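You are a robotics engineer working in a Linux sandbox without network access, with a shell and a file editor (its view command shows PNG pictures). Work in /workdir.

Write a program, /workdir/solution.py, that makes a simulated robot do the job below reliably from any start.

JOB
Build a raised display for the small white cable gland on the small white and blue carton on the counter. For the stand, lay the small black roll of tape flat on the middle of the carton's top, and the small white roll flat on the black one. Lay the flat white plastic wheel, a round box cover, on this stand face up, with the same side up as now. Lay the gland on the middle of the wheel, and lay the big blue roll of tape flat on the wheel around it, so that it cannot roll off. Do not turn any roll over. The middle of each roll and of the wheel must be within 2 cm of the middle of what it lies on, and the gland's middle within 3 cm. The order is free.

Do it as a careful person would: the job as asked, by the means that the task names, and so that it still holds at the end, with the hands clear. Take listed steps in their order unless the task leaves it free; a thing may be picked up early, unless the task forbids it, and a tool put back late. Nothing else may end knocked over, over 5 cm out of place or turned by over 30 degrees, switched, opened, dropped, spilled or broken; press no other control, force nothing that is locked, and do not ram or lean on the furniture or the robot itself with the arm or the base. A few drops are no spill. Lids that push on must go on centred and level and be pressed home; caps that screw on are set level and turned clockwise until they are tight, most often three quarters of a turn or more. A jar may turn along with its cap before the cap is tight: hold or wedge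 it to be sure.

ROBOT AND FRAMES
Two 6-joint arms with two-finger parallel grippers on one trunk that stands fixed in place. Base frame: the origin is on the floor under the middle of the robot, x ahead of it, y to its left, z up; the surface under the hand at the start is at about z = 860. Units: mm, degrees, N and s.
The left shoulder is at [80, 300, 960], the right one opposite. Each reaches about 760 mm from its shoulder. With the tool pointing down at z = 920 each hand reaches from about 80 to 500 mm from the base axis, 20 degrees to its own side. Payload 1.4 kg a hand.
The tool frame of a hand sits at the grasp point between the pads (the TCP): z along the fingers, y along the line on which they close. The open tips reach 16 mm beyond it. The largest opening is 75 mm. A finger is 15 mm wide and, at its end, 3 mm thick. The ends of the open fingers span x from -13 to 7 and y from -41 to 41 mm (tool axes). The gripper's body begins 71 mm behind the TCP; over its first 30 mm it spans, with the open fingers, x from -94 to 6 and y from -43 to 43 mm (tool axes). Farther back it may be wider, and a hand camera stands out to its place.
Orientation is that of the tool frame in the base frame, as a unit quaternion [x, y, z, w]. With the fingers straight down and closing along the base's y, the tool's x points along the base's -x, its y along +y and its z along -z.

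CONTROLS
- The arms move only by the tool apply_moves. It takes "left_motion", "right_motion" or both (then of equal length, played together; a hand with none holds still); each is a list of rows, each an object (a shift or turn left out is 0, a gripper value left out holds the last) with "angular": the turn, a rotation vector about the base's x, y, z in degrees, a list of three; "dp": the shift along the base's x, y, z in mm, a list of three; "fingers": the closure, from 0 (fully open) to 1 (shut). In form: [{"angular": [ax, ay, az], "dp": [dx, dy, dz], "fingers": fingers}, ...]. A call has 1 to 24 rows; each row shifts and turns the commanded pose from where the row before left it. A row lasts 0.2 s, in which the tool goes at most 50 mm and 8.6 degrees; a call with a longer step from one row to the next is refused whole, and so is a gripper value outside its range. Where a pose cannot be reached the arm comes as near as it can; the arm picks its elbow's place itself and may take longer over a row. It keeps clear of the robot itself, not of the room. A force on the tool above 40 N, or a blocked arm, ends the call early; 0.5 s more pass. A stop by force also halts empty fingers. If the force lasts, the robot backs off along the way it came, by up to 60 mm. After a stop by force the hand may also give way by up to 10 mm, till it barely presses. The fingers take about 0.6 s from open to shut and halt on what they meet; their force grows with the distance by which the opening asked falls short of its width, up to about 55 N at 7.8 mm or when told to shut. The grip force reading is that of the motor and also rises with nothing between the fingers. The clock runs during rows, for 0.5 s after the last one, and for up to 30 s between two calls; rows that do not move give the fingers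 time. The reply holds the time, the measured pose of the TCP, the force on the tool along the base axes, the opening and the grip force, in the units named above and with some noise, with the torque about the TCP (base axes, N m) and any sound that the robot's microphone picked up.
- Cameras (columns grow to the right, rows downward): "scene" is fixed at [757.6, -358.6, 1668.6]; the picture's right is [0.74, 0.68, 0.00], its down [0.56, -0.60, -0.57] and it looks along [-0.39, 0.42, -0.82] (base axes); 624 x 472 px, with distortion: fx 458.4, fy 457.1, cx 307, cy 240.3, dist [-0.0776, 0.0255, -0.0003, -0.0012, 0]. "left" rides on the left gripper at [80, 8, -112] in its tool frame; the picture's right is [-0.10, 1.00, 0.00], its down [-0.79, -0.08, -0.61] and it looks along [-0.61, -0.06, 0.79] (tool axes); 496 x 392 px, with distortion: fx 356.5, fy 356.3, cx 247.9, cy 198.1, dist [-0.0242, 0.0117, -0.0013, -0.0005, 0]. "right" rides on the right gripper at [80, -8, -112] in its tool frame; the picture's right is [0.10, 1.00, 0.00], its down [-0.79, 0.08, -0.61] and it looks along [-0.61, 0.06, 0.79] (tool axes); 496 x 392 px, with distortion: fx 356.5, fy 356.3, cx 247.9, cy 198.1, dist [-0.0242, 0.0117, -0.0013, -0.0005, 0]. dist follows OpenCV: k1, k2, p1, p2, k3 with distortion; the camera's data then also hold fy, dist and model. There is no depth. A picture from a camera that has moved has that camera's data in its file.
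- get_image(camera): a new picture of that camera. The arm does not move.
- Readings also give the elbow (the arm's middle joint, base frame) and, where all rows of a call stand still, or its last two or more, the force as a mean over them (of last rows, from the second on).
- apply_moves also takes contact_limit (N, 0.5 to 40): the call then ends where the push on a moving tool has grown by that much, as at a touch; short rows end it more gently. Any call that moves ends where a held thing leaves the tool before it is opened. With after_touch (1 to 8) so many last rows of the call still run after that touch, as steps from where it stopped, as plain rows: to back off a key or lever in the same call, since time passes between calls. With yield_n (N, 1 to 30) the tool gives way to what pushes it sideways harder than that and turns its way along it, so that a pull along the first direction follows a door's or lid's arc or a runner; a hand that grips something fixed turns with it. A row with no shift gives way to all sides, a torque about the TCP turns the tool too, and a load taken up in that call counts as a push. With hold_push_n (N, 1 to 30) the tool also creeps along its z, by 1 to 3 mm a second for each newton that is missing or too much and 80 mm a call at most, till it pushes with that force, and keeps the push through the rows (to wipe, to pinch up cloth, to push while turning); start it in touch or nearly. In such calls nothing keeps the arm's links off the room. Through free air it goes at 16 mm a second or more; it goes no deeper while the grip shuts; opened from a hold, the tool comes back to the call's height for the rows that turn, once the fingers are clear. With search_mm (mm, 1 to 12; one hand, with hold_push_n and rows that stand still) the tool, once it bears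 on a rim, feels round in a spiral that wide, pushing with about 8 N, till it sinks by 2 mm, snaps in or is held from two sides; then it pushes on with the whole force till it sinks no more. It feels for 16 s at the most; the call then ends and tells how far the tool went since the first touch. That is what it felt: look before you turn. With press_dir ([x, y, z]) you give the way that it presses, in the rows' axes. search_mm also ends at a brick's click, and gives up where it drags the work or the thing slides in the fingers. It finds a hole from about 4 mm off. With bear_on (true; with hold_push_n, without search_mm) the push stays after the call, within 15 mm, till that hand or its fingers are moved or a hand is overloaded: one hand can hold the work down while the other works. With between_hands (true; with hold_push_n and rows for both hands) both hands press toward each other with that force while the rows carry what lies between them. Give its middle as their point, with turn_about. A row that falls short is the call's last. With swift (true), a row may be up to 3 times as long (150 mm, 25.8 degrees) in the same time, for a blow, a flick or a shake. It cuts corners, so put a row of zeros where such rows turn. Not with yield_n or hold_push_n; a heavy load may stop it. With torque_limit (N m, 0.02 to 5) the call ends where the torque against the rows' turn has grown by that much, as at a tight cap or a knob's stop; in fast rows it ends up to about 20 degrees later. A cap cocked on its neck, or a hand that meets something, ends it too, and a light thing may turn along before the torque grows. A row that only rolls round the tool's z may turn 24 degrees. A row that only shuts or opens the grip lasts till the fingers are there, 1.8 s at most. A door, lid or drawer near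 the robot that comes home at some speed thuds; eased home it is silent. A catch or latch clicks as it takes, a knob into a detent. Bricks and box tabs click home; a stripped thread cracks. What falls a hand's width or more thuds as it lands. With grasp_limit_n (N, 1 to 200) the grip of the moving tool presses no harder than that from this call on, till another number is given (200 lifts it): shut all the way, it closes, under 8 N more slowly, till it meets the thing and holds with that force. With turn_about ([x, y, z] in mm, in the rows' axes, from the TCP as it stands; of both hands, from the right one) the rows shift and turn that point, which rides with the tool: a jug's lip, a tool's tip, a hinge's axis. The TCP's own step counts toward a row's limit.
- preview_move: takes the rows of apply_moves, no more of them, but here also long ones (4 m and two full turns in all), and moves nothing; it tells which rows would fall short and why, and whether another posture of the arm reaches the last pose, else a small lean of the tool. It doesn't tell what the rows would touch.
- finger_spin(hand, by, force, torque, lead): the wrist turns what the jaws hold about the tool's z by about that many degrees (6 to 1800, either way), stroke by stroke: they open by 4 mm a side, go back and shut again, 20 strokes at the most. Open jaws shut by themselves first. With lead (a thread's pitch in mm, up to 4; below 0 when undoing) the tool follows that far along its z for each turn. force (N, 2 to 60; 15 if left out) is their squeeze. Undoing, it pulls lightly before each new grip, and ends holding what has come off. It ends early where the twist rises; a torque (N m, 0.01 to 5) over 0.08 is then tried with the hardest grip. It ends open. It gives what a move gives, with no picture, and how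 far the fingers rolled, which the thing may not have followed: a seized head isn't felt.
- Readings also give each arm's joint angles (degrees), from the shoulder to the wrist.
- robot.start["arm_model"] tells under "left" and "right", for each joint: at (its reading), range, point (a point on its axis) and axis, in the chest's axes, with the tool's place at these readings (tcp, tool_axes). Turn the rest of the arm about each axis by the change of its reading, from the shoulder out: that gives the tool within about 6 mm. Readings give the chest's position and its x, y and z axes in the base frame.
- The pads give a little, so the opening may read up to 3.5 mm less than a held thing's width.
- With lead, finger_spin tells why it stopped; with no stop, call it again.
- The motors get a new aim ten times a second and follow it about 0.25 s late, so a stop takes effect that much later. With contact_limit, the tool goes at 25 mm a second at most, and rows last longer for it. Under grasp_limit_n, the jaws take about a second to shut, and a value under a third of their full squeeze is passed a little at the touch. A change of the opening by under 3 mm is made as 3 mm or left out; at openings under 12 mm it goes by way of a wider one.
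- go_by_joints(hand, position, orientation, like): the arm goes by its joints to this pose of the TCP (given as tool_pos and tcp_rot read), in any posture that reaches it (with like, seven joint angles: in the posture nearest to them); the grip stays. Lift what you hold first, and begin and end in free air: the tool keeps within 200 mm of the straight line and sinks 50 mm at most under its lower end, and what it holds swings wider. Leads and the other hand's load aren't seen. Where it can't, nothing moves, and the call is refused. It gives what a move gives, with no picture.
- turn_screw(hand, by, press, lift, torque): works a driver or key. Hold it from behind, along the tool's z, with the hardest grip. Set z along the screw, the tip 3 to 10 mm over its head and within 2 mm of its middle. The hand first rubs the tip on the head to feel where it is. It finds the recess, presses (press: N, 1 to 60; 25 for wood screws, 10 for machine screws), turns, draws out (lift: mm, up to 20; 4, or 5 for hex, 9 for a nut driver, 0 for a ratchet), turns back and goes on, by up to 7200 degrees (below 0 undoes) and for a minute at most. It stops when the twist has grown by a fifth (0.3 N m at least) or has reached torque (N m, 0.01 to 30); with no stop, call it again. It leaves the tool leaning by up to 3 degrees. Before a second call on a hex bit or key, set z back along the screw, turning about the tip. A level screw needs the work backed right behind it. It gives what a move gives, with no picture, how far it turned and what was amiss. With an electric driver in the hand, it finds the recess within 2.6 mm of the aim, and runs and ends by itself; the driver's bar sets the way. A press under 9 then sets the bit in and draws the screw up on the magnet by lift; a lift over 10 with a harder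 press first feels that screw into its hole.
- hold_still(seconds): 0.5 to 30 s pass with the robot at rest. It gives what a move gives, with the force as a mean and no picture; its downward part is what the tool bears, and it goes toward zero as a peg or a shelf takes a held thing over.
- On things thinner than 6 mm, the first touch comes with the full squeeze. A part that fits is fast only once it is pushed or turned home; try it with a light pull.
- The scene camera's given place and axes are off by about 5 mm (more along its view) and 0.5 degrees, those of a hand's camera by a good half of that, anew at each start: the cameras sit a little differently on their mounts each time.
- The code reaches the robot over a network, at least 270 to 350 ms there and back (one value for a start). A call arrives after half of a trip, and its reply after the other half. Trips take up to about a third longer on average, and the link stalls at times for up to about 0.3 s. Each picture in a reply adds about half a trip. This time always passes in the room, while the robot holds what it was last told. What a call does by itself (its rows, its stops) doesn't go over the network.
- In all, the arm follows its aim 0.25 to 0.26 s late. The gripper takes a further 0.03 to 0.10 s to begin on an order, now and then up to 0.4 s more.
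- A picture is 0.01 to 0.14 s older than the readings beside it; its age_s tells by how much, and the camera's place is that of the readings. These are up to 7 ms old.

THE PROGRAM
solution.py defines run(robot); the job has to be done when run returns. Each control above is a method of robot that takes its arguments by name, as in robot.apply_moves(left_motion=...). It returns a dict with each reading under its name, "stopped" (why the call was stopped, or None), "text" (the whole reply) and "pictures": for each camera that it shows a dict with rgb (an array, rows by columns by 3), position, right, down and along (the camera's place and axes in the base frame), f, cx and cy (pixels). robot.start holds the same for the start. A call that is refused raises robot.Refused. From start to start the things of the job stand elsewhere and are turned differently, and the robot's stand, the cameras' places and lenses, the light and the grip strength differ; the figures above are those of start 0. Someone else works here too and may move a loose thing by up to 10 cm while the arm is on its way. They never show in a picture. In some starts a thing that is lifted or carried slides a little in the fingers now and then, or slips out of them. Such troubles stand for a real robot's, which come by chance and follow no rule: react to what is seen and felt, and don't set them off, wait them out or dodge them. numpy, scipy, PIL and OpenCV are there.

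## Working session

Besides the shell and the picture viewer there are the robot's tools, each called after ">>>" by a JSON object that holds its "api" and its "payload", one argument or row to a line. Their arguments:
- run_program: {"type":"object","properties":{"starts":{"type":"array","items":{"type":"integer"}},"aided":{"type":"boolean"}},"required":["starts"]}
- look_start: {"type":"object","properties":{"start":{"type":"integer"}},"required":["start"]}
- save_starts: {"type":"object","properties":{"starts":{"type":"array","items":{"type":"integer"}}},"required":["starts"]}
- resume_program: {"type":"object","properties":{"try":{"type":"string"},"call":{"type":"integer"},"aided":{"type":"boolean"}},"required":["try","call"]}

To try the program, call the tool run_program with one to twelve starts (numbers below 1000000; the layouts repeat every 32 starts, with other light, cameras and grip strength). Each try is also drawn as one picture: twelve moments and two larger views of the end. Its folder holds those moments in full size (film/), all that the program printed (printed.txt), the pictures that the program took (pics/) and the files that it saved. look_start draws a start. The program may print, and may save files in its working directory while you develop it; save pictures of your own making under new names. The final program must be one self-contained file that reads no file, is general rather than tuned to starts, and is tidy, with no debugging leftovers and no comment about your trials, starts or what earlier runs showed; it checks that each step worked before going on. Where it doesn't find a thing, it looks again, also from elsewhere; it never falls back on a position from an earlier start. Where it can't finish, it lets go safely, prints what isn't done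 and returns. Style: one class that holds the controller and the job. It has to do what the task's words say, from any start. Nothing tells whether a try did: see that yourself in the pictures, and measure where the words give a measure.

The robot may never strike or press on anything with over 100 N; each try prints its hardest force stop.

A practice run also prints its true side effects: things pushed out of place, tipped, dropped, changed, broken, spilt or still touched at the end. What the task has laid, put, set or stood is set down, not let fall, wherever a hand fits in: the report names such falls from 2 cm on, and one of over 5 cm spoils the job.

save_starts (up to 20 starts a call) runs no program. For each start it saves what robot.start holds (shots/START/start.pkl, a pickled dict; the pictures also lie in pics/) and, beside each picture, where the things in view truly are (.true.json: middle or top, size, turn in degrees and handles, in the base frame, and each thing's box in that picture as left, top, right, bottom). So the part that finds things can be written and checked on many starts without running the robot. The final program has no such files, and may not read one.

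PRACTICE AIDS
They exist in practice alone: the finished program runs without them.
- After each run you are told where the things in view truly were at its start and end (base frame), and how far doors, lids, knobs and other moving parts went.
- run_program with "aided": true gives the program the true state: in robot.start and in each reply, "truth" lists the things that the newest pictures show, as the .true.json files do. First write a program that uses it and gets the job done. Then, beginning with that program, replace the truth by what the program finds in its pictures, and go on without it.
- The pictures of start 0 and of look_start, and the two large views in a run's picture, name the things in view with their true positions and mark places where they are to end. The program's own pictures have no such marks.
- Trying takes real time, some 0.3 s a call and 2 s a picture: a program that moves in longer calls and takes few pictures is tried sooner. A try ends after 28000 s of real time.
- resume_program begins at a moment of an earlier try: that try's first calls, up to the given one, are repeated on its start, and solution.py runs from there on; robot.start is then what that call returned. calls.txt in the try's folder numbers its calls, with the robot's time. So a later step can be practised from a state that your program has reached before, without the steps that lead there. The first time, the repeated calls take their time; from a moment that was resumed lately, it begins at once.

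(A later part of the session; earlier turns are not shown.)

```bash
cd /workdir; cat dev/b_see.py
```

```text
class DisplayBuilder:
    def __init__(self, robot):
        self.robot = robot
        self.reading, self.gap, self.command = {}, {}, {}
        self.slot = {'scene': np.arange(6)}
        for name, size in [(arm, len(ARM_SPREAD)) for arm in SIDE] + [(name, 6) for name in SEARCH_ORDER]:
            self.slot[name] = sum(map(len, self.slot.values())) + np.arange(size)
        spread = np.r_[SCENE_SPREAD, ARM_SPREAD, ARM_SPREAD, np.ones(6 * len(SEARCH_ORDER))]
        self.state, self.cover = np.zeros(len(spread)), np.diag(spread ** 2)
        self.things, self.obstacles, self.mirages = {}, [], []
        self.mounted, self.proven, self.handled = set(), set(), set()
        self.calibrated = False
        self.take_readings(robot.start)
        self.command = dict(self.reading)

    # ---------------------------------------------------------------- what is believed

    def take_readings(self, reply):
        for arm in SIDE:
            pose = frame(reply[arm + '_tool_pos'], Rotation.from_quat(reply[arm + '_tcp_rot']).as_matrix())
            moved = norm(apart(pose, self.reading.get(arm, pose)) * [1, 1, 1, 3, 3, 3])
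            self.reading[arm], self.gap[arm] = pose, reply[arm + '_finger_gap']
            if moved > 1.0:
                play, kept = self.slot[arm][-6:], 0.97 * np.exp(-moved / 250.0)
                self.state[play] *= kept
                self.cover[play] *= kept
                self.cover[:, play] *= kept
                self.cover[play, play] += (1 - kept ** 2) * PLAY ** 2

    def hand(self, arm, state=None):
        return true_pose(arm, self.reading[arm], (self.state if state is None else state)[self.slot[arm]])

    def camera(self, view, state=None):
        error = (self.state if state is None else state)[self.slot[view.camera]]
        if view.camera == 'scene':
            return view.given @ nudge(np.eye(4), error)
        return self.hand(view.camera, state) @ nudge(inv(self.reading[view.camera]) @ view.given, error[19:25])

    def pose(self, name, state=None):
        """The pose of a thing, or that of a hand where an arm is named."""
        if name in SIDE:
            return self.hand(name, state)
        thing = self.things[name]
        pose = nudge(thing.pose, (self.state if state is None else state)[self.slot[name]])
        return self.hand(thing.holder, state) @ pose if thing.holder else pose

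    def middle(self, name):
        return self.pose(name)[:3, 3]

    def top(self, name):
        return self.middle(name)[2] + SHAPE[name].half

    def believe(self, name, pose, spread, holder=None):
        """Starts afresh on a thing's pose, which is given in the holder's tool frame if it is held."""
        slot = self.slot[name]
        self.things[name] = Record(pose=pose, holder=holder, sure=True)
        self.state[slot], self.cover[slot], self.cover[:, slot] = 0.0, 0.0, 0.0
        self.cover[slot, slot] = np.square(spread)

    def believe_lying(self, name, middle, heading, floor, spread):
        spin = {CARTON: spread, GLAND: 2.5 * spread, EDGE: 1.0}.get(name, 0.0)
        pose = frame([middle[0], middle[1], floor + SHAPE[name].half], turn(z=heading if spin else 0.0))
        self.believe(name, pose, [spread, 0.01 if name == EDGE else spread, 0.3, 0.1, 0.1, spin])

    def solids(self, *but):
        return [solid_of(name, self.pose(name)) for name in self.things if name not in but]

    def room_for(self, name, points):
        """How much room a thing would have beside others at these points, which lie just above a level surface."""
        floor, least = points[..., 2].min(), {CARTON: 35.0, GLAND: SHAPE[GLAND].half}.get(name, SHAPE[name].radius)
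        lying = [other for other in self.things if other != name and not self.things[other].holder]
        beside = [solid_of(other, self.pose(other), filled=name != GLAND) for other in lying
                  if 0 < self.top(other) - floor < 2 * SHAPE[other].half]
        below = [solid_of(other, self.pose(other), filled=True) for other in lying if -6 < self.top(other) - floor < 0]
        return np.where(distance(points, below) < 9.0, distance(points, beside) - least, -1e3)

    def screens(self, view, name):
        """All that can stand between a camera and a thing."""
        solids = self.solids(name, EDGE)
        for arm in SIDE:
            tool = self.hand(arm)
            solids += [('fingers', inv(tool), self.gap[arm]), ('box', inv(tool @ frame([-44, 0, -86])), (52, 62, 24))]
            if arm != view.camera:
                chain = [*links(arm, joints_for(arm, tool))[:4], carry(tool, np.array([-44.0, 0.0, -110.0]))]
                solids += [rod(start, end, 42.0) for start, end in zip(chain, chain[1:])]
                solids.append(rod(chain[-1], carry(tool, np.array([85.0, 8.0 * SIDE[arm], -115.0])), 12.0))
        return solids

    # ---------------------------------------------------------------- seeing

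    def visible(self, view, name, points):
        camera = self.camera(view)
        seen = inside(view, project(view, carry(inv(camera), points)))
        if name not in SIDE and seen.any():
            rays = camera[:3, 3] - points[seen]
            lengths = norm(rays, axis=1)[:, None]
            ways = np.minimum(np.geomspace(3.0, 700.0, 56), lengths - 30.0)
            along = points[seen][:, None] + (ways / lengths)[..., None] * rays[:, None]
            seen[seen] = (distance(along, self.screens(view, name)) > np.minimum(0.04 * ways - 1.0, 4.0)).all(1)
        return seen

    def model(self, view, name):
        """The edge and face points of a thing that this view should show, or None if they are too few."""
        pose = self.pose(name)
        eye = carry(inv(pose), self.camera(view)[:3, 3])
        spacing = 2.5 * norm(eye) / view.focal[0]
        if name in SIDE:
            corners = np.vstack([(FINGER_OUTLINES + [0, self.gap[name] / 2, 0]) * [1, side, 1] for side in (-1, 1)])
            curves = [line_curve(*line[first:first + 2], spacing) for line in corners for first in (0, 1)]
            faces = np.zeros((0, 3))
        else:
            curves, faces = outline(name, eye, spacing)
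        points, tangents = (np.vstack([curve[part] for curve in curves]) for part in (0, 1))
        index = np.repeat(np.arange(len(curves)), [len(curve[0]) for curve in curves])
        weights = np.array([curve[2] for curve in curves])[index]
        seen, plain = np.split(self.visible(view, name, carry(pose, np.vstack([points, faces]))), [len(points)])
        plain &= distance(carry(pose, faces), self.solids(name, EDGE)) > 2.0
        share = weights[seen].sum() / weights.sum()
        if seen.sum() < 14 or share < 0.2:
            return None
        return Record(points=points[seen], tangents=tangents[seen], weights=weights[seen], curves=index[seen],
                      faces=faces[plain], share=share)

    def relative(self, view, name):
        """A thing's pose in the camera's frame and how it changes with the state."""
        def seen(state):
            return inv(self.camera(view, state)) @ self.pose(name, state)

        pose, slope = seen(self.state), np.zeros((6, len(self.state)))
        for part in {view.camera, name, name in self.things and self.things[name].holder or name}:
            for index in self.slot[part]:
                state = self.state.copy()
                state[index] += 0.1
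                slope[:, index] = apart(seen(state), pose) / 0.1
        return pose, slope

    def fit(self, view, name):
        """Fits a thing to a view near its believed pose; gives the score and the updated belief, or None if hidden."""
        start, step, spans = self.state, None, (2.0, 1.5, 1.5)
        try:
            for _ in range(2):
                model = self.model(view, name)
                if model is None:
                    return None
                pose, slope = self.relative(view, name)
                jitter = np.hypot(0.3, 0.3 * norm(pose[:3, 3]) / view.focal[0])
                cover = slope @ self.cover @ slope.T + np.diag([jitter ** 2] * 3 + [0.1 ** 2] * 3)
                mean = slope @ (start - self.state)
                steps, pitch = likely_steps(view, model, pose, cover) if step is None else ([np.zeros(6)], 1.0)
                tries = [align(view, model, pose, step, mean, cover, (2 * pitch, 1.3 * pitch, *spans)) for step in steps]
                surprises = [(step - mean) @ np.linalg.solve(cover, step - mean) for step, _, _ in tries]
                best = np.argmax([found[2] - 0.004 * surprise for found, surprise in zip(tries, surprises)])
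                step, information, support = tries[best]
                gain = self.cover @ slope.T
                self.state = start + gain @ np.linalg.solve(cover, step - mean)
            colour = 1.0
            if len(model.faces) > 3:
                pixels = project(view, carry(nudge(pose, step), model.faces))
                colour = min(1.0, 1.25 * sample(view.colours[SHAPE[name].colour], pixels).mean())
            shrink = gain @ np.linalg.solve(np.eye(6) + information @ cover, information) @ gain.T
            score = support * colour - 0.01 * max(surprises[best] - 20.0, 0.0)
            return Record(score=score, share=model.share, state=self.state, cover=self.cover - (shrink + shrink.T) / 2)
        finally:
            self.state = start

    def plan_view(self, view, image, height):
        """An image as seen from above on the level plane at this height, and the cells that it covers."""
        points = np.dstack([PLAN_X, PLAN_Y, np.full(PLAN_X.shape, height)])
        pixels = project(view, carry(inv(self.camera(view)), points))
        covered = cv2.erode(inside(view, pixels).astype(np.uint8), np.ones((3, 3))) > 0
        return sample(image, pixels), covered

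    def candidates(self, view, name, floor):
        """Places and headings at which the thing's outline from above matches best, near its last place if any."""
        shape = SHAPE[name]
        height = floor + shape.half * (1 if name == GLAND else 2)
        channels, covered = self.plan_view(view, view.channels, height)
        if covered.sum() < 500:
            return []
        field = edge_field(edge_tensor(channels, covered)) * covered[..., None]
        field = cv2.GaussianBlur(field, (0, 0), 0.7)
        colour = self.plan_view(view, view.colours[shape.colour], height)[0]
        curves, faces = outline(name, np.array([0.1, 0.0, 3000.0]), 3.0)
        points, tangents = (np.vstack([curve[part] for curve in curves]) for part in (0, 1))
        reach = int((abs(points[:, :2]).max() + 20.0) / CELL)

        def spread_over(image, places, values):
            kernel = np.zeros((2 * reach + 1, 2 * reach + 1), np.float32)
            cells = np.round(places[:, :2] / CELL).astype(int) + reach
            np.add.at(kernel, (cells[:, 1], cells[:, 0]), values / len(places))
            return cv2.filter2D(image, -1, kernel, borderType=cv2.BORDER_CONSTANT)

        headings = {CARTON: range(0, 180, 5), GLAND: range(0, 180, 10), EDGE: np.arange(-6, 6.1, 0.75)}.get(name, [0])
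        scores = []
        for heading in headings:
            axes = turn(z=heading).T
            normals = -doubled(tangents @ axes)
            edges = sum(spread_over(field[..., part], points @ axes, normals[:, part]) for part in (0, 1))
            scores.append(edges * spread_over(colour, faces @ axes, 1.0) ** 2)
            if name == GLAND:
                around = [faces + [0, 17, 0], faces - [0, 17, 0], circle(3, 0, 6) + [44, 0, 0], circle(3, 0, 6) - [44, 0, 0]]
                whiteness = [spread_over(channels[..., 1], patch @ axes, 1.0) for patch in [faces] + around]
                scores[-1] *= np.clip((whiteness[0] - np.max(whiteness[1:], axis=0) - 0.02) / 0.03, 0, 1)
        best, score = np.argmax(scores, axis=0), np.max(scores, axis=0)
        if name == EDGE:
            score *= (abs(PLAN_Y) < CELL) & (PLAN_X > 260) & (PLAN_X < 560)
        else:
            cells = np.dstack([PLAN_X, PLAN_Y, np.full(PLAN_X.shape, floor + 3.0)])[::2, ::2]
            free = self.room_for(name, cells) > -6.0
            score *= cv2.resize(free.astype(np.uint8), score.shape[::-1], interpolation=cv2.INTER_NEAREST)
        if name in self.things:
            score *= np.hypot(PLAN_X - self.middle(name)[0], PLAN_Y - self.middle(name)[1]) < 130.0
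        for mirage, (x, y, _) in self.mirages:
            if mirage == name and view.camera == 'scene':
                score *= np.hypot(PLAN_X - x, PLAN_Y - y) > 25.0
        found = []
        while len(found) < 3 and score.max() > max([0.06] + [0.55 * f[0] for f in found]):
            cell = np.unravel_index(score.argmax(), score.shape)
            found.append((score[cell], (PLAN_X[cell], PLAN_Y[cell]), headings[best[cell]]))
            score[np.hypot(PLAN_X - PLAN_X[cell], PLAN_Y - PLAN_Y[cell]) < 14] = 0
        return [(place, heading, floor) for _, place, heading in found]

    def adopt(self, view, name, places, least):
        """Tries a thing at other places and keeps the best of them if it scores at least that much."""
        kept = self.things.get(name), self.state, self.cover
        best, merit = None, 0.0
        for (place, heading, floor), flip in product(places, (0, 180) if name == GLAND else (0,)):
            self.state, self.cover = kept[1].copy(), kept[2].copy()
            self.believe_lying(name, place, heading + flip, floor, 3.0)
            fit = self.fit(view, name)
            if fit and fit.share > 0.4 and fit.score > least and fit.score * fit.share ** 0.3 > merit:
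                best, merit = (self.things[name], fit.state, fit.cover), fit.score * fit.share ** 0.3
        self.things[name], self.state, self.cover = best or kept
        if self.things[name] is None:
            del self.things[name]
        return best is not None

    def find(self, view, name, least):
        """Searches a view for a thing: on the counter and, once it has been handled, on the stand too."""
        floors = {COUNTER}
        if name in self.handled:
            floors |= {round(self.top(base)) for base in BASE_OF.values() if base != name and base in self.things
                       and not self.things[base].holder and self.top(base) > COUNTER + 40}
        if not self.adopt(view, name, [place for floor in floors for place in self.candidates(view, name, floor)], least):
            return False
        self.proven.discard(name)
        if name == EDGE:
            self.cover[self.slot[EDGE][0], self.slot[EDGE][0]] += 12.0 ** 2
        return True

    def loose_fit(self, view, name):
        """Fits a thing as if it had slid in the fingers or been nudged where it lies."""
        kept, slot = self.cover, self.slot[name]
        slide = [6.0, 0.5, 6.0, 3.0, 7.0, 3.0] if self.things[name].holder else [5.0, 5.0, 0, 0, 0, 5.0 * (name in LONG)]
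        self.cover = kept.copy()
        self.cover[slot, slot] += np.square(slide)
        fit, self.cover = self.fit(view, name), kept
        return fit

    def follow(self, view, name):
        """Updates a thing's pose from a view. Tells whether it was seen, and notes if it should have been."""
        thing, fit = self.things[name], self.fit(view, name)
        if name == EDGE and self.camera(view)[0, 3] < self.middle(EDGE)[0] + 10.0:
            return False
        if name == GLAND and fit and not thing.holder and view.camera in SIDE:
            pose = self.pose(name)
            here = pose[:3, 3], bearing(pose[:, 0]), pose[2, 3] - SHAPE[name].half
            if self.adopt(view, name, [here], max(fit.score + 0.08, GOOD_FIT)):
                return True
        if fit and fit.score < CLEAR_FIT and name != EDGE and (thing.holder or fit.share > 0.45):
            loose = self.loose_fit(view, name)
            fit = loose if loose and loose.score > max(fit.score, GOOD_FIT + 0.2 * (1 - fit.share)) + 0.1 else fit
        if fit and fit.score > GOOD_FIT + 0.2 * (1 - fit.share):
            self.state, self.cover, thing.sure = fit.state, fit.cover, True
            if view.camera in SIDE and fit.score > PROVING_FIT and fit.share > 0.5:
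                self.proven.add(name)
            return True
        if fit and fit.share > 0.5 and name != EDGE:
            thing.sure = False
        if not thing.sure and not thing.holder:
            return self.find(view, name, max(GOOD_FIT, fit.score if fit else 0.0) + 0.1)
        return False

    def look(self, camera):
        """Takes a picture and learns from it all that it shows. The view's `seen` names those things."""
        view = make_view(camera, self.robot.get_image(camera=camera)['pictures'][camera])
        if camera in SIDE and camera not in self.mounted and self.gap[camera] > OPEN - 3:
            fit = self.fit(view, camera)
            if fit and fit.score > 0.6:
                self.state, self.cover = fit.state, fit.cover
                self.mounted.add(camera)
        first = {name: self.fit(view, name) for name in self.things if name != EDGE}
        order = sorted(first, key=lambda name: -first[name].score * first[name].share ** 0.5 if first[name] else 0)
        view.seen = {name for name in order + [EDGE] if name in self.things and self.follow(view, name)}
        for name in SEARCH_ORDER:
            if name not in self.things and (EDGE in self.things or name == EDGE):
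                view.seen |= {name} if self.find(view, name, GOOD_FIT + (0.0 if name == GLAND else 0.1)) else set()
        return view

    def map_obstacles(self, view):
        """Takes the dark patches on the counter that no known thing explains for boxes to keep clear of."""
        dark, covered = self.plan_view(view, view.colours['dark'], COUNTER + 20.0)
        dark = (dark > 0.5) & covered & (PLAN_X > self.middle(EDGE)[0] + 15.0)
        for name in self.things.keys() - {EDGE}:
            shape = SHAPE[name]
            rims = np.vstack([circle(shape.radius + 8.0, end * shape.half, 16) for end in (-1, 1)])
            pixels = project(view, carry(inv(self.camera(view)) @ self.pose(name), rims))
            covering = cv2.fillConvexPoly(np.zeros(view.size[::-1], np.uint8), cv2.convexHull(pixels.astype(np.int32)), 1)
            dark &= self.plan_view(view, covering, COUNTER + 20.0)[0] == 0
        dark = cv2.morphologyEx(dark.astype(np.uint8), cv2.MORPH_CLOSE, np.ones((7, 7)))
        self.obstacles = []
        for contour in cv2.findContours(dark, cv2.RETR_EXTERNAL, cv2.CHAIN_APPROX_SIMPLE)[0]:
            centre, size, angle = cv2.minAreaRect(contour)
            place = np.r_[np.array(centre) * CELL + [PLAN_X[0, 0], PLAN_Y[0, 0]], COUNTER]
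            if cv2.contourArea(contour) * CELL ** 2 > 800 and self.visible(view, EDGE, place[None] + 20.0 * UP)[0]:
                half = np.array(size) * CELL / 2
                self.obstacles.append(('box', inv(frame(place, turn(z=angle))), (*half, np.clip(half.min(), 25.0, 70.0))))
```

```bash
cd /workdir; cat dev/c_act.py; cat dev/z_dbg.py; ls runs/018_start55 runs/018_start55/film
```

```text
    # ---------------------------------------------------------------- moving

    def held_by(self, arm):
        return next((name for name, thing in self.things.items() if thing.holder == arm), None)

    def grip_on(self, name):
        """The pose of a held thing in the tool frame."""
        return nudge(self.things[name].pose, self.state[self.slot[name]])

    def aim(self, arm, pose, rounds=3):
        """The pose to be read when the tool truly is at this one."""
        reading = pose
        for _ in range(rounds):
            reading = nudge(reading, apart(pose, true_pose(arm, reading, self.state[self.slot[arm]])))
        return reading

    def within_reach(self, arm, pose):
        """The pose, drawn in towards the shoulder and leant as far as the joints demand."""
        reading = self.aim(arm, pose)
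        if joint_room(joints_for(arm, reading)) > 2:
            return pose
        joints = np.clip(joints_for(arm, drawn_in(arm, reading, JOINT_LOW[2] + 2)), JOINT_LOW, JOINT_HIGH)
        return true_pose(arm, links(arm, joints)[-1], self.state[self.slot[arm]])

    def rows_along(self, arm, commands):
        steps = [apart(after, before) for before, after in zip([self.command[arm]] + commands, commands)]
        return [{'dp': step[:3].tolist(), 'angular': step[3:].tolist()} for step in steps]

    def play(self, arm, commands, gap=None, **options):
        """Runs through the commanded poses, and fails if the arm is stopped or loses what it holds."""
        commands = [drawn_in(arm, command, JOINT_LOW[2] - 5) for command in commands + commands[-1:]]
        for first in range(0, len(commands), 24):
            part = commands[first:first + 24]
            rows, path = self.rows_along(arm, part), [self.command[arm]] + part
            if gap is not None:
                rows[0]['fingers'] = float(np.clip(1 - gap / OPEN, 0, 1))
            reply = self.robot.apply_moves(**{arm + '_motion': rows}, **options)
            self.take_readings(reply)
            self.command[arm], trouble = part[-1], reply['stopped']
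            short = re.search(r'out of reach.*?row (\d+).*?short by ([\d.]+) mm', reply['text'])
            if short:
                asked = path[int(short[1])]
                back = apart(path[int(short[1]) - 1], asked)
                self.command[arm] = nudge(asked, back * min(float(short[2]) / (norm(back[:3]) + 1e-6), 1.0))
                trouble = trouble or norm(apart(commands[-1], self.command[arm])) > 6.0 and 'out of reach'
            if reply['stopped']:
                self.command[arm] = self.reading[arm]
            name = self.held_by(arm)
            if name and self.gap[arm] < GRIP[name].held[0]:
                del self.things[name]
                raise RuntimeError(f'the {name} slipped out of the fingers')
            if trouble:
                raise RuntimeError(f'the {arm} arm stopped short: {trouble}')

    def steer(self, arm, command, speed, **options):
        """Moves the commanded pose in a straight line, by at most `speed` mm a row."""
        start = self.command[arm]
        step = apart(command, start)
        count = int(max(norm(step[:3]) / speed, norm(step[3:]) / 4.0)) + 1
        self.play(arm, [nudge(start, step * part) for part in np.arange(1, count + 1) / count], **options)

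    def glide(self, arm, pose, speed=10.0):
        """A short straight move that carries the arm's present lag along."""
        lead = np.clip(apart(self.command[arm], self.reading[arm]), -MOST_LEAD, MOST_LEAD)
        self.steer(arm, nudge(self.aim(arm, pose), lead), speed)

    def rise(self, arm, height, speed=10.0):
        self.steer(arm, self.aim(arm, self.within_reach(arm, shifted(self.hand(arm), height * UP))), speed)

    def settle(self, arm, pose, tolerance=1.2, tries=6):
        """Works against the joints' friction till the tool is at the pose; gives the distance that is left."""
        goal, before = self.aim(arm, pose), None
        first = apart(self.command[arm], goal)
        for attempt in range(tries + 1):
            error = apart(goal, self.reading[arm])
            if attempt == tries or (abs(error[:3]).max() < tolerance and norm(error[3:]) < tolerance):
                return norm(error[:3])
            stuck = before is not None and norm(error - before) < 0.3 * norm(error)
            lead = apart(self.command[arm], goal) + (1.3 if stuck else 0.75) * error
            command = nudge(goal, np.clip(np.clip(lead, first - MORE_LEAD, first + MORE_LEAD), -MOST_LEAD, MOST_LEAD))
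            if joint_room(joints_for(arm, drawn_in(arm, command, JOINT_LOW[2]))) < -4:
                return norm(error[:3])
            self.steer(arm, command, 6.0)
            before = error

    def touch_down(self, arm, pose):
        """Lowers the tool in small steps till it is at the pose or stops following; gives the height that is left."""
        slack = 20.0
        while True:
            error = apart(pose, self.hand(arm))
            if error[2] > -0.5 or slack <= 0:
                return -error[2]
            step = 0.5 * np.clip(error, -3.0, 3.0) * (error[2] < -3.0)
            step[2] = np.clip(error[2], -3.0, -1.5)
            self.steer(arm, nudge(self.command[arm], step), 3.0)
            sunk = apart(pose, self.hand(arm))[2] - error[2]
            slack = np.clip(-1.5 * error[2], 4.0, 18.0) if sunk > -0.4 * step[2] else slack + step[2]

    def set_fingers(self, arm, gap, **options):
        self.play(arm, [self.command[arm]] * 4, gap, **options)

    def clearance(self, arm, poses, gap, touched=(), load=None):
        """Per tool pose, the room between the arm and all else. Fingers and load may touch the named things."""
        held = load and load[0]
        others = self.solids(held, *touched) + self.obstacles
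        near = np.vstack([(FINGER_POINTS + [0, gap / 2, 0]) * [1, side, 1] for side in (-1, 1)])
        if held:
            shape = SHAPE[held]
            rim = circle(shape.radius, -shape.half, 20) * [1, shape.half / shape.radius if held == GLAND else 1, 1]
            near = np.vstack([near, carry(load[1], np.vstack([rim, rim * [0.5, 0.5, 1]]))])
        balls, radii = [], np.r_[HAND_BALLS[:, 3], 42.0, 42.0, 38.0, 36.0]
        for pose in poses:
            _, elbow, knuckle, wrist, _ = links(arm, joints_for(arm, pose))
            balls.append(np.vstack([carry(pose, HAND_BALLS[:, :3] * [1, SIDE[arm], 1]), wrist, knuckle,
                                    0.75 * knuckle + 0.25 * elbow, (knuckle + elbow) / 2]))
        room = distance(np.array(balls), self.solids(held) + self.obstacles + [TRUNK]) - radii
        return np.minimum(room.min(1), distance(np.array([carry(pose, near) for pose in poses]), others).min(1))

    def swing(self, arm, start, end):
        """Commanded poses that take the joints evenly from one to the other."""
        first, last = joints_for(arm, start), joints_for(arm, end)
        count = 1
        while True:
            poses = [links(arm, joints)[-1] for joints in np.linspace(first, last, count + 1)]
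            steps = np.array([apart(after, before) for before, after in zip(poses, poses[1:])])
            longest = max(norm(steps[:, :3], axis=1).max() / 28.0, norm(steps[:, 3:], axis=1).max() / 6.0)
            if longest <= 1:
                return poses[1:]
            count = max(count + 1, int(count * longest))

    def travel(self, arm, goal, gap=None):
        """Goes to a pose, over all that is in the way."""
        start, name = self.hand(arm), self.held_by(arm)
        load = name and (name, self.grip_on(name))
        upper, error = max(start[2, 3], goal[2, 3]), self.state[self.slot[arm]]
        best, margin = None, -np.inf
        for level in (None, *(upper + extra for extra in (0, 25, 50, 80, 110, 150))):
            vias = [self.within_reach(arm, shifted(end, (level - end[2, 3]) * UP)) for end in (start, goal)
                    if level and level > end[2, 3] + 5]
            stops = [self.command[arm]] + [self.aim(arm, pose) for pose in vias + [goal]]
            legs = [self.swing(arm, first, last) for first, last in zip(stops, stops[1:])]
            path = [start] + [true_pose(arm, command, error) for leg in legs for command in leg]
            room = self.clearance(arm, path, max(self.gap[arm], gap or 0), load=load)
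            ends = [end_room - 3 + 0.25 * np.array([norm(pose[:3, 3] - end[:3, 3]) for pose in path])
                    for end, end_room in ((start, room[0]), (goal, room[-1]))]
            spare = (room - np.minimum(np.minimum(*ends), 28.0)).min()
            if spare > margin + 2:
                best, margin = [command for leg in legs for command in leg + leg[-1:]], spare
            if margin >= 0:
                break
        self.play(arm, best, gap)

    def park(self, arm):
        home = links(arm, PARK)[-1]
        if norm(apart(home, self.reading[arm])) > 30:
            self.travel(arm, true_pose(arm, home, self.state[self.slot[arm]]))

    # ---------------------------------------------------------------- planning

    def strain(self, arm, poses, gap, touched=(), load=None):
        """The cost of using these tool poses; infinite where one is out of reach or collides."""
        if min(joint_room(joints_for(arm, pose)) for pose in poses) < -14:
            return np.inf
        slack = min(joint_room(joints_for(arm, self.aim(arm, pose, 1))) for pose in poses)
        room = self.clearance(arm, poses, gap, touched, load).min() if slack > 0 else -1.0
        return 0.25 * max(12.0 - slack, 0) + 0.4 * max(14.0 - room, 0) if room > 2.5 else np.inf

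    def support_of(self, name):
        floor = self.middle(name)[2] - SHAPE[name].half
        return next((other for other in self.things if other != name and abs(self.top(other) - floor) < 3), EDGE)

    def grips(self, arm, name, pose):
        """Ways to take a thing that lies at this pose: (cost, kind of grip, tool pose in the thing's frame)."""
        shape, ahead = SHAPE[name], bearing(pose[:3, 3] - shoulder(arm))
        if name == WHEEL:
            for heading, pitch, around, roll in product(range(-75, 76, 15), (8, 15, 22, 28, 34), range(-30, 31, 10), (-90, 90)):
                if abs(heading - around) <= 45 and abs(heading - ahead) <= 50 and heading * roll <= 0:
                    rim = pose[:3, 3] - shape.radius * towards(around) - shape.half * UP
                    tcp = rim + attitude(heading, pitch) @ [-5.0 - 0.42 * pitch, 0.0, WHEEL_BITE - 16.0]
                    cost = 0.1 * pitch + 0.02 * abs(heading - around) + 0.02 * abs(heading - ahead)
                    yield cost, (pitch, roll, heading - around), inv(pose) @ frame(tcp, attitude(heading, pitch, roll))
            return
        headings = ahead + np.array([0, 8, -8, 18, -18, 30, -30, 45, -45, 60, -60])
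        if name == GLAND:
            headings = bearing(pose[:, 0]) + np.add.outer([0, 180], [0, 12, -12, 24, -24]).ravel()
        for heading, pitch in product(headings, (15, 20, 25, 29, 32, 35, 37, 39, 42, 45, 50, 56, 64, 75)):
            sin, cos = np.sin(np.radians(pitch)), np.cos(np.radians(pitch))
            axes, tip = attitude(heading, pitch), 16 * sin + 6 * cos
            cost = 0.12 * abs(pitch - 45) + 0.03 * abs((heading - ahead + 180) % 360 - 180)
            if name == BLUE:
                low = np.interp(pitch, (20, 38), (12.0, 6.0))
                along = ((2 * shape.half - low - tip + 8.0 / cos) * cos / sin - 16.0) / 2
                ways = [(along, side * (shape.radius + shape.bore) / 2) for side in (-1, 1)] if pitch > 18 else []
            else:
                low, ways = 4.5, [(-6.0, 0.0), (8.0, 0.0)][:2 if name == GLAND else 1]
                cost += 3.0 * abs(axes[:, 1] @ pose[:3, 0]) / 0.2 if name == GLAND else 0.0
            for along, across in ways:
                tcp = pose[:3, 3] + along * towards(heading) + across * axes[:, 1] + (low + tip - shape.half) * UP
                yield cost + 0.5 * (name == GLAND and along > 0), (pitch, along, across), inv(pose) @ frame(tcp, axes)

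    def way_out(self, name, tool):
        """The poses by which the open hand leaves a thing; it comes to it the other way round."""
        if name == WHEEL:
            tool = shifted(tool, -(WHEEL_BITE + 13.0) * tool[:3, 2])
            return [tool, shifted(tool, HOVER * UP)]
        return [shifted(tool, 0.7 * HOVER * UP)]

    def grip_cost(self, arm, name, tool, support):
        poses = [tool] + self.way_out(name, tool)
        if name == WHEEL:
            return self.strain(arm, poses, GRIP[name].opening, [name]) + self.strain(arm, [tool], 24.0, [name])
        return self.strain(arm, poses, GRIP[name].opening, [support] + [name] * (name != BLUE))

    def laying_pose(self, arm, name, grip, spot, style):
        """The tool pose at which a thing, held like this, comes down on a spot."""
        (veer, lean, lift, short), shape = style, SHAPE[name]
        ahead, level = bearing(spot - shoulder(arm)), inv(grip)
        height = shape.half + lift + 0.8 * shape.radius * abs(np.sin(np.radians(lean)))
        axes = turn(z=ahead + veer) @ turn(y=-lean) @ turn(z=-bearing(level[:, 2]))
        return frame(spot + height * UP - short * towards(ahead), axes) @ level

    def best_laying(self, arm, name, grip, spot, base):
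        """The cost and the style (veer, lean, height of release, way short of the spot) of the best way to lay it."""
        best, most = (np.inf, None), GRIP[name].lean
        gap = min(OPEN, np.mean(GRIP[name].held) + GRIP[name].release)
        styles = product((0, 8, -8, 18, -18, 30, -30, 45, -45), range(-min(most, 6), most + 1, 3),
                         (0.0, 4.0, 8.0) if name == GLAND else (0.0,), (0.0,) if name == GLAND else (0.0, 5.0))
        for cost, style in sorted((np.abs(style) @ [0.03, 0.45, 0.5, 0.5], style) for style in styles):
            if cost >= best[0]:
                break
            tool = self.laying_pose(arm, name, grip, spot, style)
            poses = [tool, shifted(tool, 0.7 * HOVER * UP)] + self.way_out(name, tool)[:name == WHEEL]
            cost += self.strain(arm, poses, gap, [base], (name, grip))
            best = (cost, style) if cost < best[0] else best
        return best

    def place_for(self, name):
        """The spot on the stand where a thing belongs: its base's middle, drawn a little towards the carton's."""
        middle = self.middle(BLUE if name == GLAND else BASE_OF[name])
        if name != GLAND and CARTON in self.things:
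            middle = middle + np.clip(0.6 * (self.middle(CARTON) - middle), -4.0, 4.0)
        return np.r_[middle[:2], self.top(BASE_OF[name])]

    def ways_to_move(self, name, spot, base, arms=SIDE, known=None):
        """Grips by which one arm takes a thing from where it lies to a spot, cheapest first: (cost, arm, grip)."""
        pose, support, ways = self.pose(name), self.support_of(name), []
        known = {} if known is None else known
        options = sorted(((cost, arm, kind, tool) for arm in arms for cost, kind, tool in self.grips(arm, name, pose)),
                         key=lambda option: option[0])
        for cost, arm, kind, tool in options:
            if ways and name != WHEEL and cost >= min(way[0] for way in ways):
                break
            if known.get((arm, kind), 0.0) < np.inf:
                cost += self.grip_cost(arm, name, pose @ tool, support)
                if cost < np.inf and (arm, kind) not in known:
                    known[arm, kind] = self.best_laying(arm, name, inv(tool), spot, base)[0]
                if cost + known.get((arm, kind), 0.0) < np.inf:
                    ways.append((cost + known[arm, kind], arm, tool))
        return sorted(ways, key=lambda way: way[0])

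    def suppose(self, name, place, question):
        """Answers a question as if the thing lay at this place on the counter, pointing away from the robot."""
        kept = self.things[name], self.state.copy(), self.cover.copy()
        self.believe_lying(name, place, 0.0, COUNTER, 1.0)
        try:
            return question()
        finally:
            self.things[name], self.state, self.cover = kept

    def plan(self, name):
        """The arm and the grip for a thing's next move, and a spot on the counter if it has to go there first."""
        goal, known = self.place_for(name), {}
        ways = self.ways_to_move(name, goal, BASE_OF[name], known=known)
        best = (*ways[0], None) if ways else (np.inf,)
        if best[0] > DETOUR + 5 and not (ways and name in self.handled):
            edge, radius, direct = self.middle(EDGE)[0], SHAPE[name].radius, best[0]
            spots = np.array([(edge + radius + x, y, COUNTER + 3.0)
                              for x, y in product((20, 55, 100, 160), range(-330, 331, 30))])
            room = np.minimum(self.room_for(name, spots), distance(spots, self.obstacles) - radius)
            for spot in sorted(spots[room > 22.0] - 3.0 * UP, key=lambda spot: abs(spot[1]) + 0.3 * spot[0])[:40]:
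                onward = self.suppose(name, spot, lambda: self.ways_to_move(name, goal, BASE_OF[name], known=known))
                there = self.ways_to_move(name, spot, EDGE) if onward and DETOUR + onward[0][0] < best[0] else []
                if there and DETOUR + onward[0][0] + there[0][0] < best[0]:
                    best = (DETOUR + onward[0][0] + there[0][0], *there[0][1:], spot)
                if best[0] < min(direct, DETOUR + 14):
                    break
        if best[0] == np.inf:
            raise RuntimeError(f'no way was found to move the {name}')
        return best[1:]

    def plan_pinch(self):
        """(cost, arm, grip) of the best pinch on the wheel's overhanging rim that keeps clear of the robot itself."""
        for cost, arm, tool in self.ways_to_move(WHEEL, self.place_for(WHEEL), BASE_OF[WHEEL])[:25]:
            pinch = self.pose(WHEEL) @ tool
            before, above = self.way_out(WHEEL, pinch)
            high = joints_for(arm, self.aim(arm, shifted(above, 70.0 * UP)))
            path = [links(arm, joints)[-1] for joints in np.linspace(joints_for(arm, self.command[arm]), high, 9)[1:]]
            path += [self.aim(arm, shifted(pose, [-4.0, 0.0, -7.0])) for pose in (above, before, pinch)]
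            if 'fall short' not in self.robot.preview_move(**{arm + '_motion': self.rows_along(arm, path)})['text']:
                return cost, arm, tool
        return np.inf, None, None

    def inset(self):
        """How far the wheel's middle lies inside the counter's edge."""
        return carry(inv(self.pose(EDGE)), self.middle(WHEEL))[0]

    def hook_pose(self, wheel, heading, pitch):
        """The tool pose with both fingertips just above the counter and against the far rim of a wheel at this place."""
        axes = attitude(heading, pitch)
        reach = np.sqrt(SHAPE[WHEEL].radius ** 2 - GRIP[WHEEL].opening ** 2 / 4) + 3.0
        height = COUNTER + 1.0 - (FINGER_POINTS @ axes[2]).min()
        return frame(np.r_[(wheel + reach * towards(heading))[:2], height], axes)

    def plan_pull(self):
        """The arm, heading and pitch with which to draw the wheel to the counter's edge."""
        wheel, best = self.middle(WHEEL), (np.inf,)
        for heading in (0, 12, -12, 24, -24, 36, -36, 50, -50, 62, -62):
            end = wheel - (self.inset() - WHEEL_INSET) / np.cos(np.radians(heading)) * towards(heading)
            path = np.linspace(wheel, end, 8)
            room = np.minimum(self.room_for(WHEEL, path), distance(path, self.obstacles) - SHAPE[WHEEL].radius)
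            if 0.1 * abs(heading) > best[0] - 5 or room[1:].min() < min(room[0], 5.0):
                continue
            pulls = []
            for arm, pitch in product(SIDE, (80, 72, 64, 56, 48, 42)):
                poses = [self.hook_pose(place, heading, pitch) for place in (wheel + 11.0 * towards(heading), *path[3::2])]
                poses += [shifted(pose, HOVER * UP) for pose in (poses[0], poses[-1])]
                cost = self.strain(arm, poses, GRIP[WHEEL].opening, [WHEEL, EDGE]) + 0.1 * (80 - pitch + abs(heading))
                pulls.append((cost + 0.02 * abs(bearing(wheel - shoulder(arm)) - heading), arm, heading, pitch))
            if min(pulls)[0] < best[0]:
                best = min(best, (min(pulls)[0] + self.suppose(WHEEL, end, self.plan_pinch)[0], *min(pulls)[1:]))
        if best[0] == np.inf:
            raise RuntimeError("no way was found to draw the wheel to the counter's edge")
        return best[1:]


import pickle, time, copy, traceback
import builtins
_out = open('detail.txt', 'w', buffering=1)
def print(*a, **k):
    builtins.print(*a, file=_out)
    if str(a[0]).startswith(('Setback', 'Not done', 'Done', 'end t', 'Traceback')): builtins.print(*a)
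np.set_printoptions(precision=1, suppress=True, linewidth=220)
SHORT = {CARTON: 'ca', BLACK: 'bk', WHITE: 'wt', WHEEL: 'wh', BLUE: 'bu', GLAND: 'gl', EDGE: 'ed', 'left': 'fi', 'right': 'fi'}
class Tap:
    def __init__(s, r): s.r = r; s.start = r.start; s.Refused = r.Refused; s.last = None; s.t = 0; s.calls = 0; s.truth = r.start.get('truth')
    def __getattr__(s, k):
        def f(**kw):
            o = getattr(s.r, k)(**kw); s.calls += 1; s.t = o.get('time_s', s.t)
            if k == 'get_image': s.last = o['pictures'][kw['camera']]; s.truth = o.get('truth')
            if k == 'preview_move' and 'fall short' in o['text']: print('    preview:', o['text'][:160].replace('\n', ' '))
            if k == 'apply_moves':
                odd = [l for l in o['text'].split('\n') if not l.startswith(('left_', 'right_', 'chest', 'time_s')) and 'joints allow' not in l and 'so far' not in l]
                if odd: print('    !!', s.calls, odd)
            return o
        return f
class Debug(DisplayBuilder):
    log = []; fits = {}
    def true_of(s, n):
        T = s.robot.truth
        if not T or n == EDGE: return None
        key = {CARTON: 'network plug box', BLUE: 'masking tape', WHEEL: 'white junction box cover', GLAND: 'cable gland'}.get(n, 'insulating tape')
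        c = [np.array(t['centre'], float) for t in T if t['name'] == key]
        if not c: return None
        c = min(c, key=lambda c: norm(c - s.middle(n)))
        nut = [np.array(t['centre'], float) for t in T if t['name'] == 'gland nut']
        if n == GLAND and nut: c = c + (nut[0] - c) * 7.5 / 30
        return c
    def fit(s, view, name):
        f = super().fit(view, name)
        if f and f.score > (s.fits.get(name) or (-9,))[0]: s.fits[name] = (f.score, f.share)
        return f
    def follow(s, view, name):
        s.fits.pop(name, None)
        r = super().follow(view, name); s.done[name] = s.fits.get(name); return r
    def look(s, camera):
        s.done = {}; s.fits.clear(); pre = copy.deepcopy({k: v for k, v in s.__dict__.items() if k not in ('robot', 'done')}); t0 = time.process_time()
        v = super().look(camera)
        s.log.append((camera, s.robot.last, pre, s.robot.truth)); out = []
        for n in SEARCH_ORDER:
            f = s.done.get(n) or (s.fits.get(n) if n in v.seen else None)
            if f or n in v.seen:
                t = s.true_of(n) if n in s.things else None
                out.append(SHORT[n] + ('+' if n in v.seen else '-') + (f'{f[0]:.2f}/{f[1]:.1f}'.replace('0.', '.') if f else '') + ('' if t is None or n not in v.seen else '(%.0f,%.0f,%.0f)' % tuple(s.middle(n) - t)))
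        print(f'  #{len(s.log)-1} c{s.robot.calls} {camera[0]}', *out, f'{time.process_time()-t0:.1f}s'); return v
    def settle(s, arm, pose, **k):
        c = s.robot.calls; e0 = apart(s.hand(arm), pose)[:3]; r = super().settle(arm, pose, **k)
        print(f'     settle z{pose[2,3]:.0f} {e0} n{s.robot.calls-c} {apart(s.hand(arm), pose)} lead{apart(s.command[arm], s.reading[arm])[:3]}'); return r
    def pick(s, arm, name, grip):
        T = s.pose(name) @ grip; print(f'PICK c{s.robot.calls} t{s.robot.t:.0f} {name} {arm} at {s.middle(name)} h{bearing(T[:,2]):.0f} p{-np.degrees(np.arcsin(T[2,2])):.0f}')
        r = super().pick(arm, name, grip); print('     gap', s.gap[arm], 'grip', s.grip_on(name)[:3, 3]); return r
    def touch_down(s, arm, pose):
        c = s.robot.calls; r = super().touch_down(arm, pose); print(f'     touch n{s.robot.calls-c} {apart(s.hand(arm), pose)} lead{apart(s.command[arm], s.reading[arm])[:3]}'); return r
    def check_load(s, arm, name):
        r = super().check_load(arm, name); print('     load', s.gap[arm], s.state[s.slot[name]], 'sd', np.sqrt(np.diag(s.cover)[s.slot[name]])); return r
    def release(s, arm, name, floor):
        T = s.hand(arm); print(f'RELEASE c{s.robot.calls} {name} at {s.middle(name)} h{bearing(T[:,2]):.0f} p{-np.degrees(np.arcsin(T[2,2])):.0f}'); super().release(arm, name, floor)
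    def plan_pull(s):
        r = super().plan_pull(); print(f'PULL c{s.robot.calls}', r, 'inset %.0f' % s.inset(), 'edge', s.middle(EDGE), bearing(s.pose(EDGE)[:, 0])); return r
    def steer(s, arm, command, speed, **k):
        super().steer(arm, command, speed, **k)
        if s.dragging: print('       drag', s.hand(arm)[:3, 3], 'lead', apart(s.command[arm], s.reading[arm])[:3], 'inset %.0f' % s.inset())
    dragging = False
    def drag(s, *a):
        s.dragging = True
        try: super().drag(*a)
        finally: s.dragging = False
    def plan_pinch(s):
        r = super().plan_pinch(); print('   pinch', r[:2], 'inset %.0f' % s.inset()); return r
    def map_obstacles(s, v):
        super().map_obstacles(v); print('   obst', [(inv(o[1])[:2, 3].astype(int).tolist(), np.array(o[2]).astype(int).tolist()) for o in s.obstacles])
def run(robot):
    b = Debug(Tap(robot))
    try: b.build()
    except Exception: print('Traceback', traceback.format_exc()[-900:])
    finally:
        plain = lambda pre: {**pre, 'things': {n: vars(t) for n, t in pre['things'].items()}}
        pickle.dump([(c, p, plain(pre), t) for c, p, pre, t in b.log], open('log.pkl', 'wb'))
        print('end t%.0f calls %d cpu %.0f' % (b.robot.t, b.robot.calls, time.process_time()))
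runs/018_start55:
calls.txt
film
film.png
pics
printed.txt
solution.py

runs/018_start55/film:
00_0s.png
01_32s.png
02_85s.png
03_120s.png
04_158s.png
05_219s.png
06_320s.png
07_398s.png
08_463s.png
09_504s.png
10_565s.png
11_605s.png
```

View /workdir/runs/018_start55/film.png

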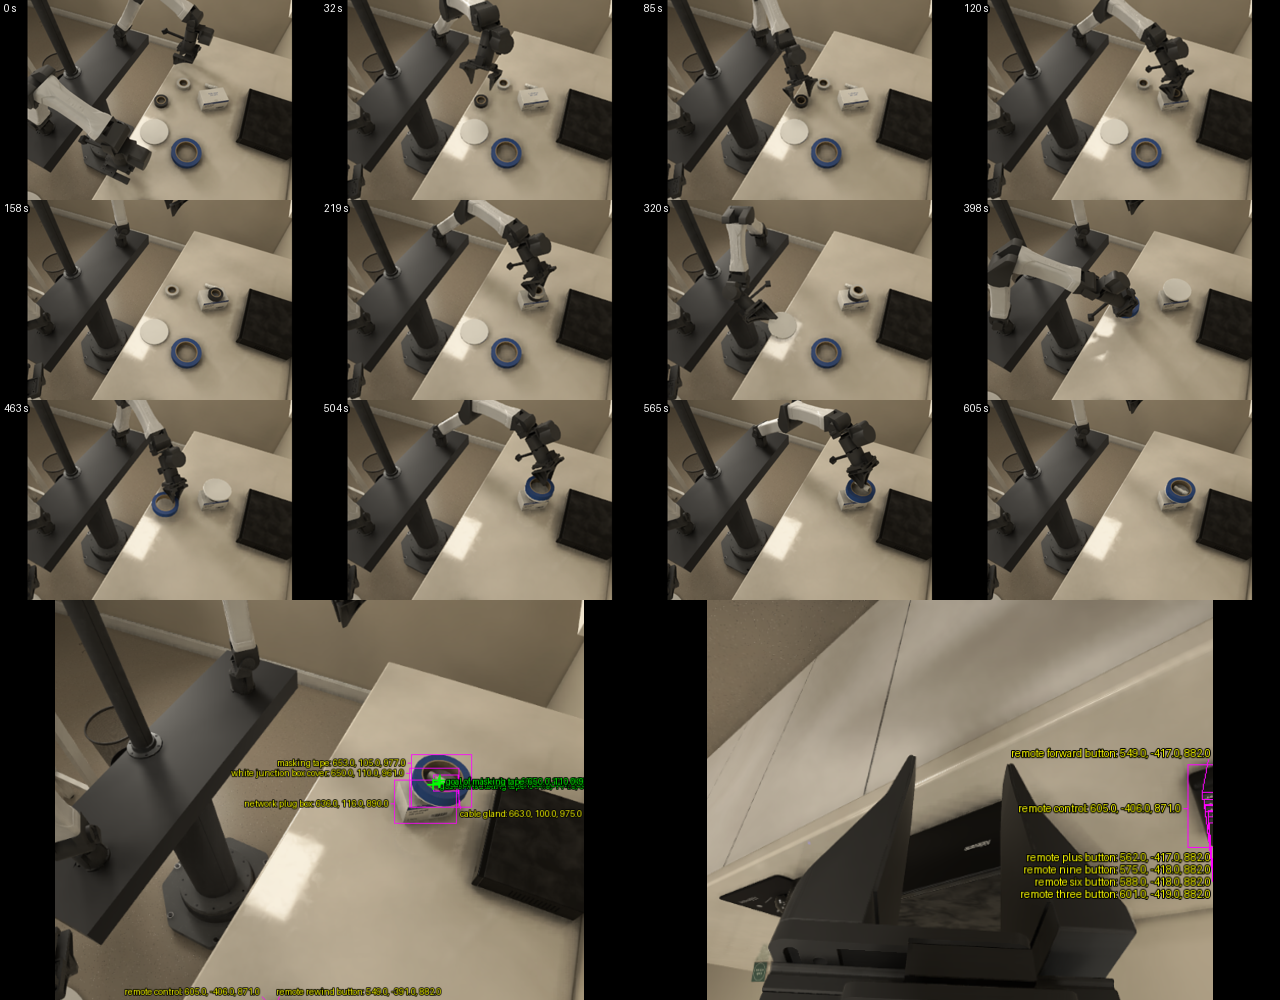

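```bash
cd /workdir; ls runs/018_start55/pics | grep png | tr '\n' ' '; cat dev/mont.py dev/crops.py; tail -30 runs/018_start55/calls.txt | cut -c1-150
```

```text
000_left.png 000_right.png 000_scene.png 007_scene.png 010_left.png 012_left.png 015_left.png 017_left.png 025_right.png 028_right.png 030_right.png 033_right.png 044_left.png 055_scene.png 056_left.png 059_scene.png 060_left.png 084_left.png 088_scene.png 093_left.png 097_scene.png 099_left.png 105_left.png 118_scene.png 119_left.png 126_scene.png 127_left.png 142_left.png 146_scene.png 151_right.png 160_right.png 164_right.png 167_right.png 170_right.png 173_right.png 177_scene.png 182_left.png 190_left.png 201_scene.png 202_left.png 206_scene.png 207_left.png 220_left.png 223_scene.png 226_right.png 239_scene.png 240_right.png 244_scene.png 245_right.png 262_right.png 266_scene.png 270_left.png 279_scene.png 280_left.png 288_scene.png 289_left.png 311_left.png 314_scene.png 319_left.png 335_scene.png 336_left.png 343_scene.png 344_left.png 365_left.png 368_scene.png import cv2,numpy as np,pickle
for g in range(8):
    ims=[]
    for s in range(g*4,g*4+4):
        d=pickle.load(open(f'shots/{s}/start.pkl','rb'))
        im=d['pictures']['scene']['rgb'][:,:,::-1].copy()
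        im=cv2.resize(im,(936,708),interpolation=cv2.INTER_CUBIC)
        cv2.putText(im,str(s),(10,30),0,1,(0,255,255),2)
        ims.append(im)
    cv2.imwrite(f'viz/m{g}.png',np.vstack([np.hstack(ims[:2]),np.hstack(ims[2:])]))
import json,pickle,numpy as np,cv2,sys
sys.path.insert(0,'dev')
from vis0 import Cam
def things(s):
    T={}
    import glob
    for f in sorted(glob.glob(f'shots/{s}/pics/*.true.json')):
        for t in json.load(open(f))['things']: T[(t['name'],tuple(t['centre']))]=t
    return list(T.values())
if __name__=='__main__':
  name=sys.argv[1];W=int(sys.argv[2]);ims=[]
  for s in range(32):
    d=pickle.load(open(f'shots/{s}/start.pkl','rb'));c=Cam(d['pictures']['scene'])
    t=sorted([t for t in things(s) if t['name']==name],key=lambda t:t['centre'][1])[-1]
    u=c.proj(np.array(t['centre'],float));im=cv2.getRectSubPix(c.rgb[:,:,::-1].copy(),(W,W),tuple(u))
    im=cv2.resize(im,(200,200),interpolation=cv2.INTER_CUBIC);cv2.putText(im,str(s),(3,15),0,.5,(0,0,255),1);ims.append(im)
  cv2.imwrite('viz/'+sys.argv[3]+'.png',np.vstack([np.hstack(ims[i:i+8]) for i in range(0,32,8)]))
301 559.1 s apply_moves
302 560.4 s apply_moves
303 561.7 s apply_moves
304 563.2 s apply_moves
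305 564.5 s apply_moves
306 564.8 s get_image
307 565.8 s get_image
308 567.7 s apply_moves
309 569.4 s apply_moves
310 571.3 s apply_moves
311 572.7 s apply_moves
312 574.0 s apply_moves
313 575.3 s apply_moves
314 576.5 s apply_moves
315 578.0 s apply_moves
316 579.5 s apply_moves
317 581.0 s apply_moves
318 582.5 s apply_moves
319 584.0 s apply_moves
320 585.5 s apply_moves
321 586.9 s apply_moves
322 588.4 s apply_moves
323 589.9 s apply_moves
324 592.0 s apply_moves
325 594.1 s apply_moves
326 596.0 s apply_moves
327 596.4 s get_image
328 602.7 s apply_moves
329 604.4 s apply_moves
330 604.8 s get_image
```

```bash
cd /workdir; python - <<'E'
import cv2,numpy as np,json
from glob import glob
ims=[]
for n in ['007_scene','088_scene','097_scene','146_scene','177_scene','201_scene','206_scene','223_scene','266_scene','288_scene','314_scene','368_scene']:
    im=cv2.imread(f'runs/018_start55/pics/{n}.png')
    c=cv2.resize(im[170:290,380:500],(360,360),interpolation=cv2.INTER_CUBIC)
    cv2.putText(c,n,(3,15),0,.5,(0,0,255),1); ims.append(c)
cv2.imwrite('viz/a.png',np.vstack([np.hstack(ims[i:i+4]) for i in range(0,12,4)]))
ims=[]
for n in ['084_left','099_left','142_left','202_left','207_left','220_left','280_left','311_left','365_left']:
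    im=cv2.imread(f'runs/018_start55/pics/{n}.png')
    cv2.putText(im,n,(3,15),0,.5,(0,0,255),1); ims.append(im)
cv2.imwrite('viz/b.png',np.vstack([np.hstack(ims[i:i+3]) for i in range(0,9,3)]))
E
```

```text
(no output)
```

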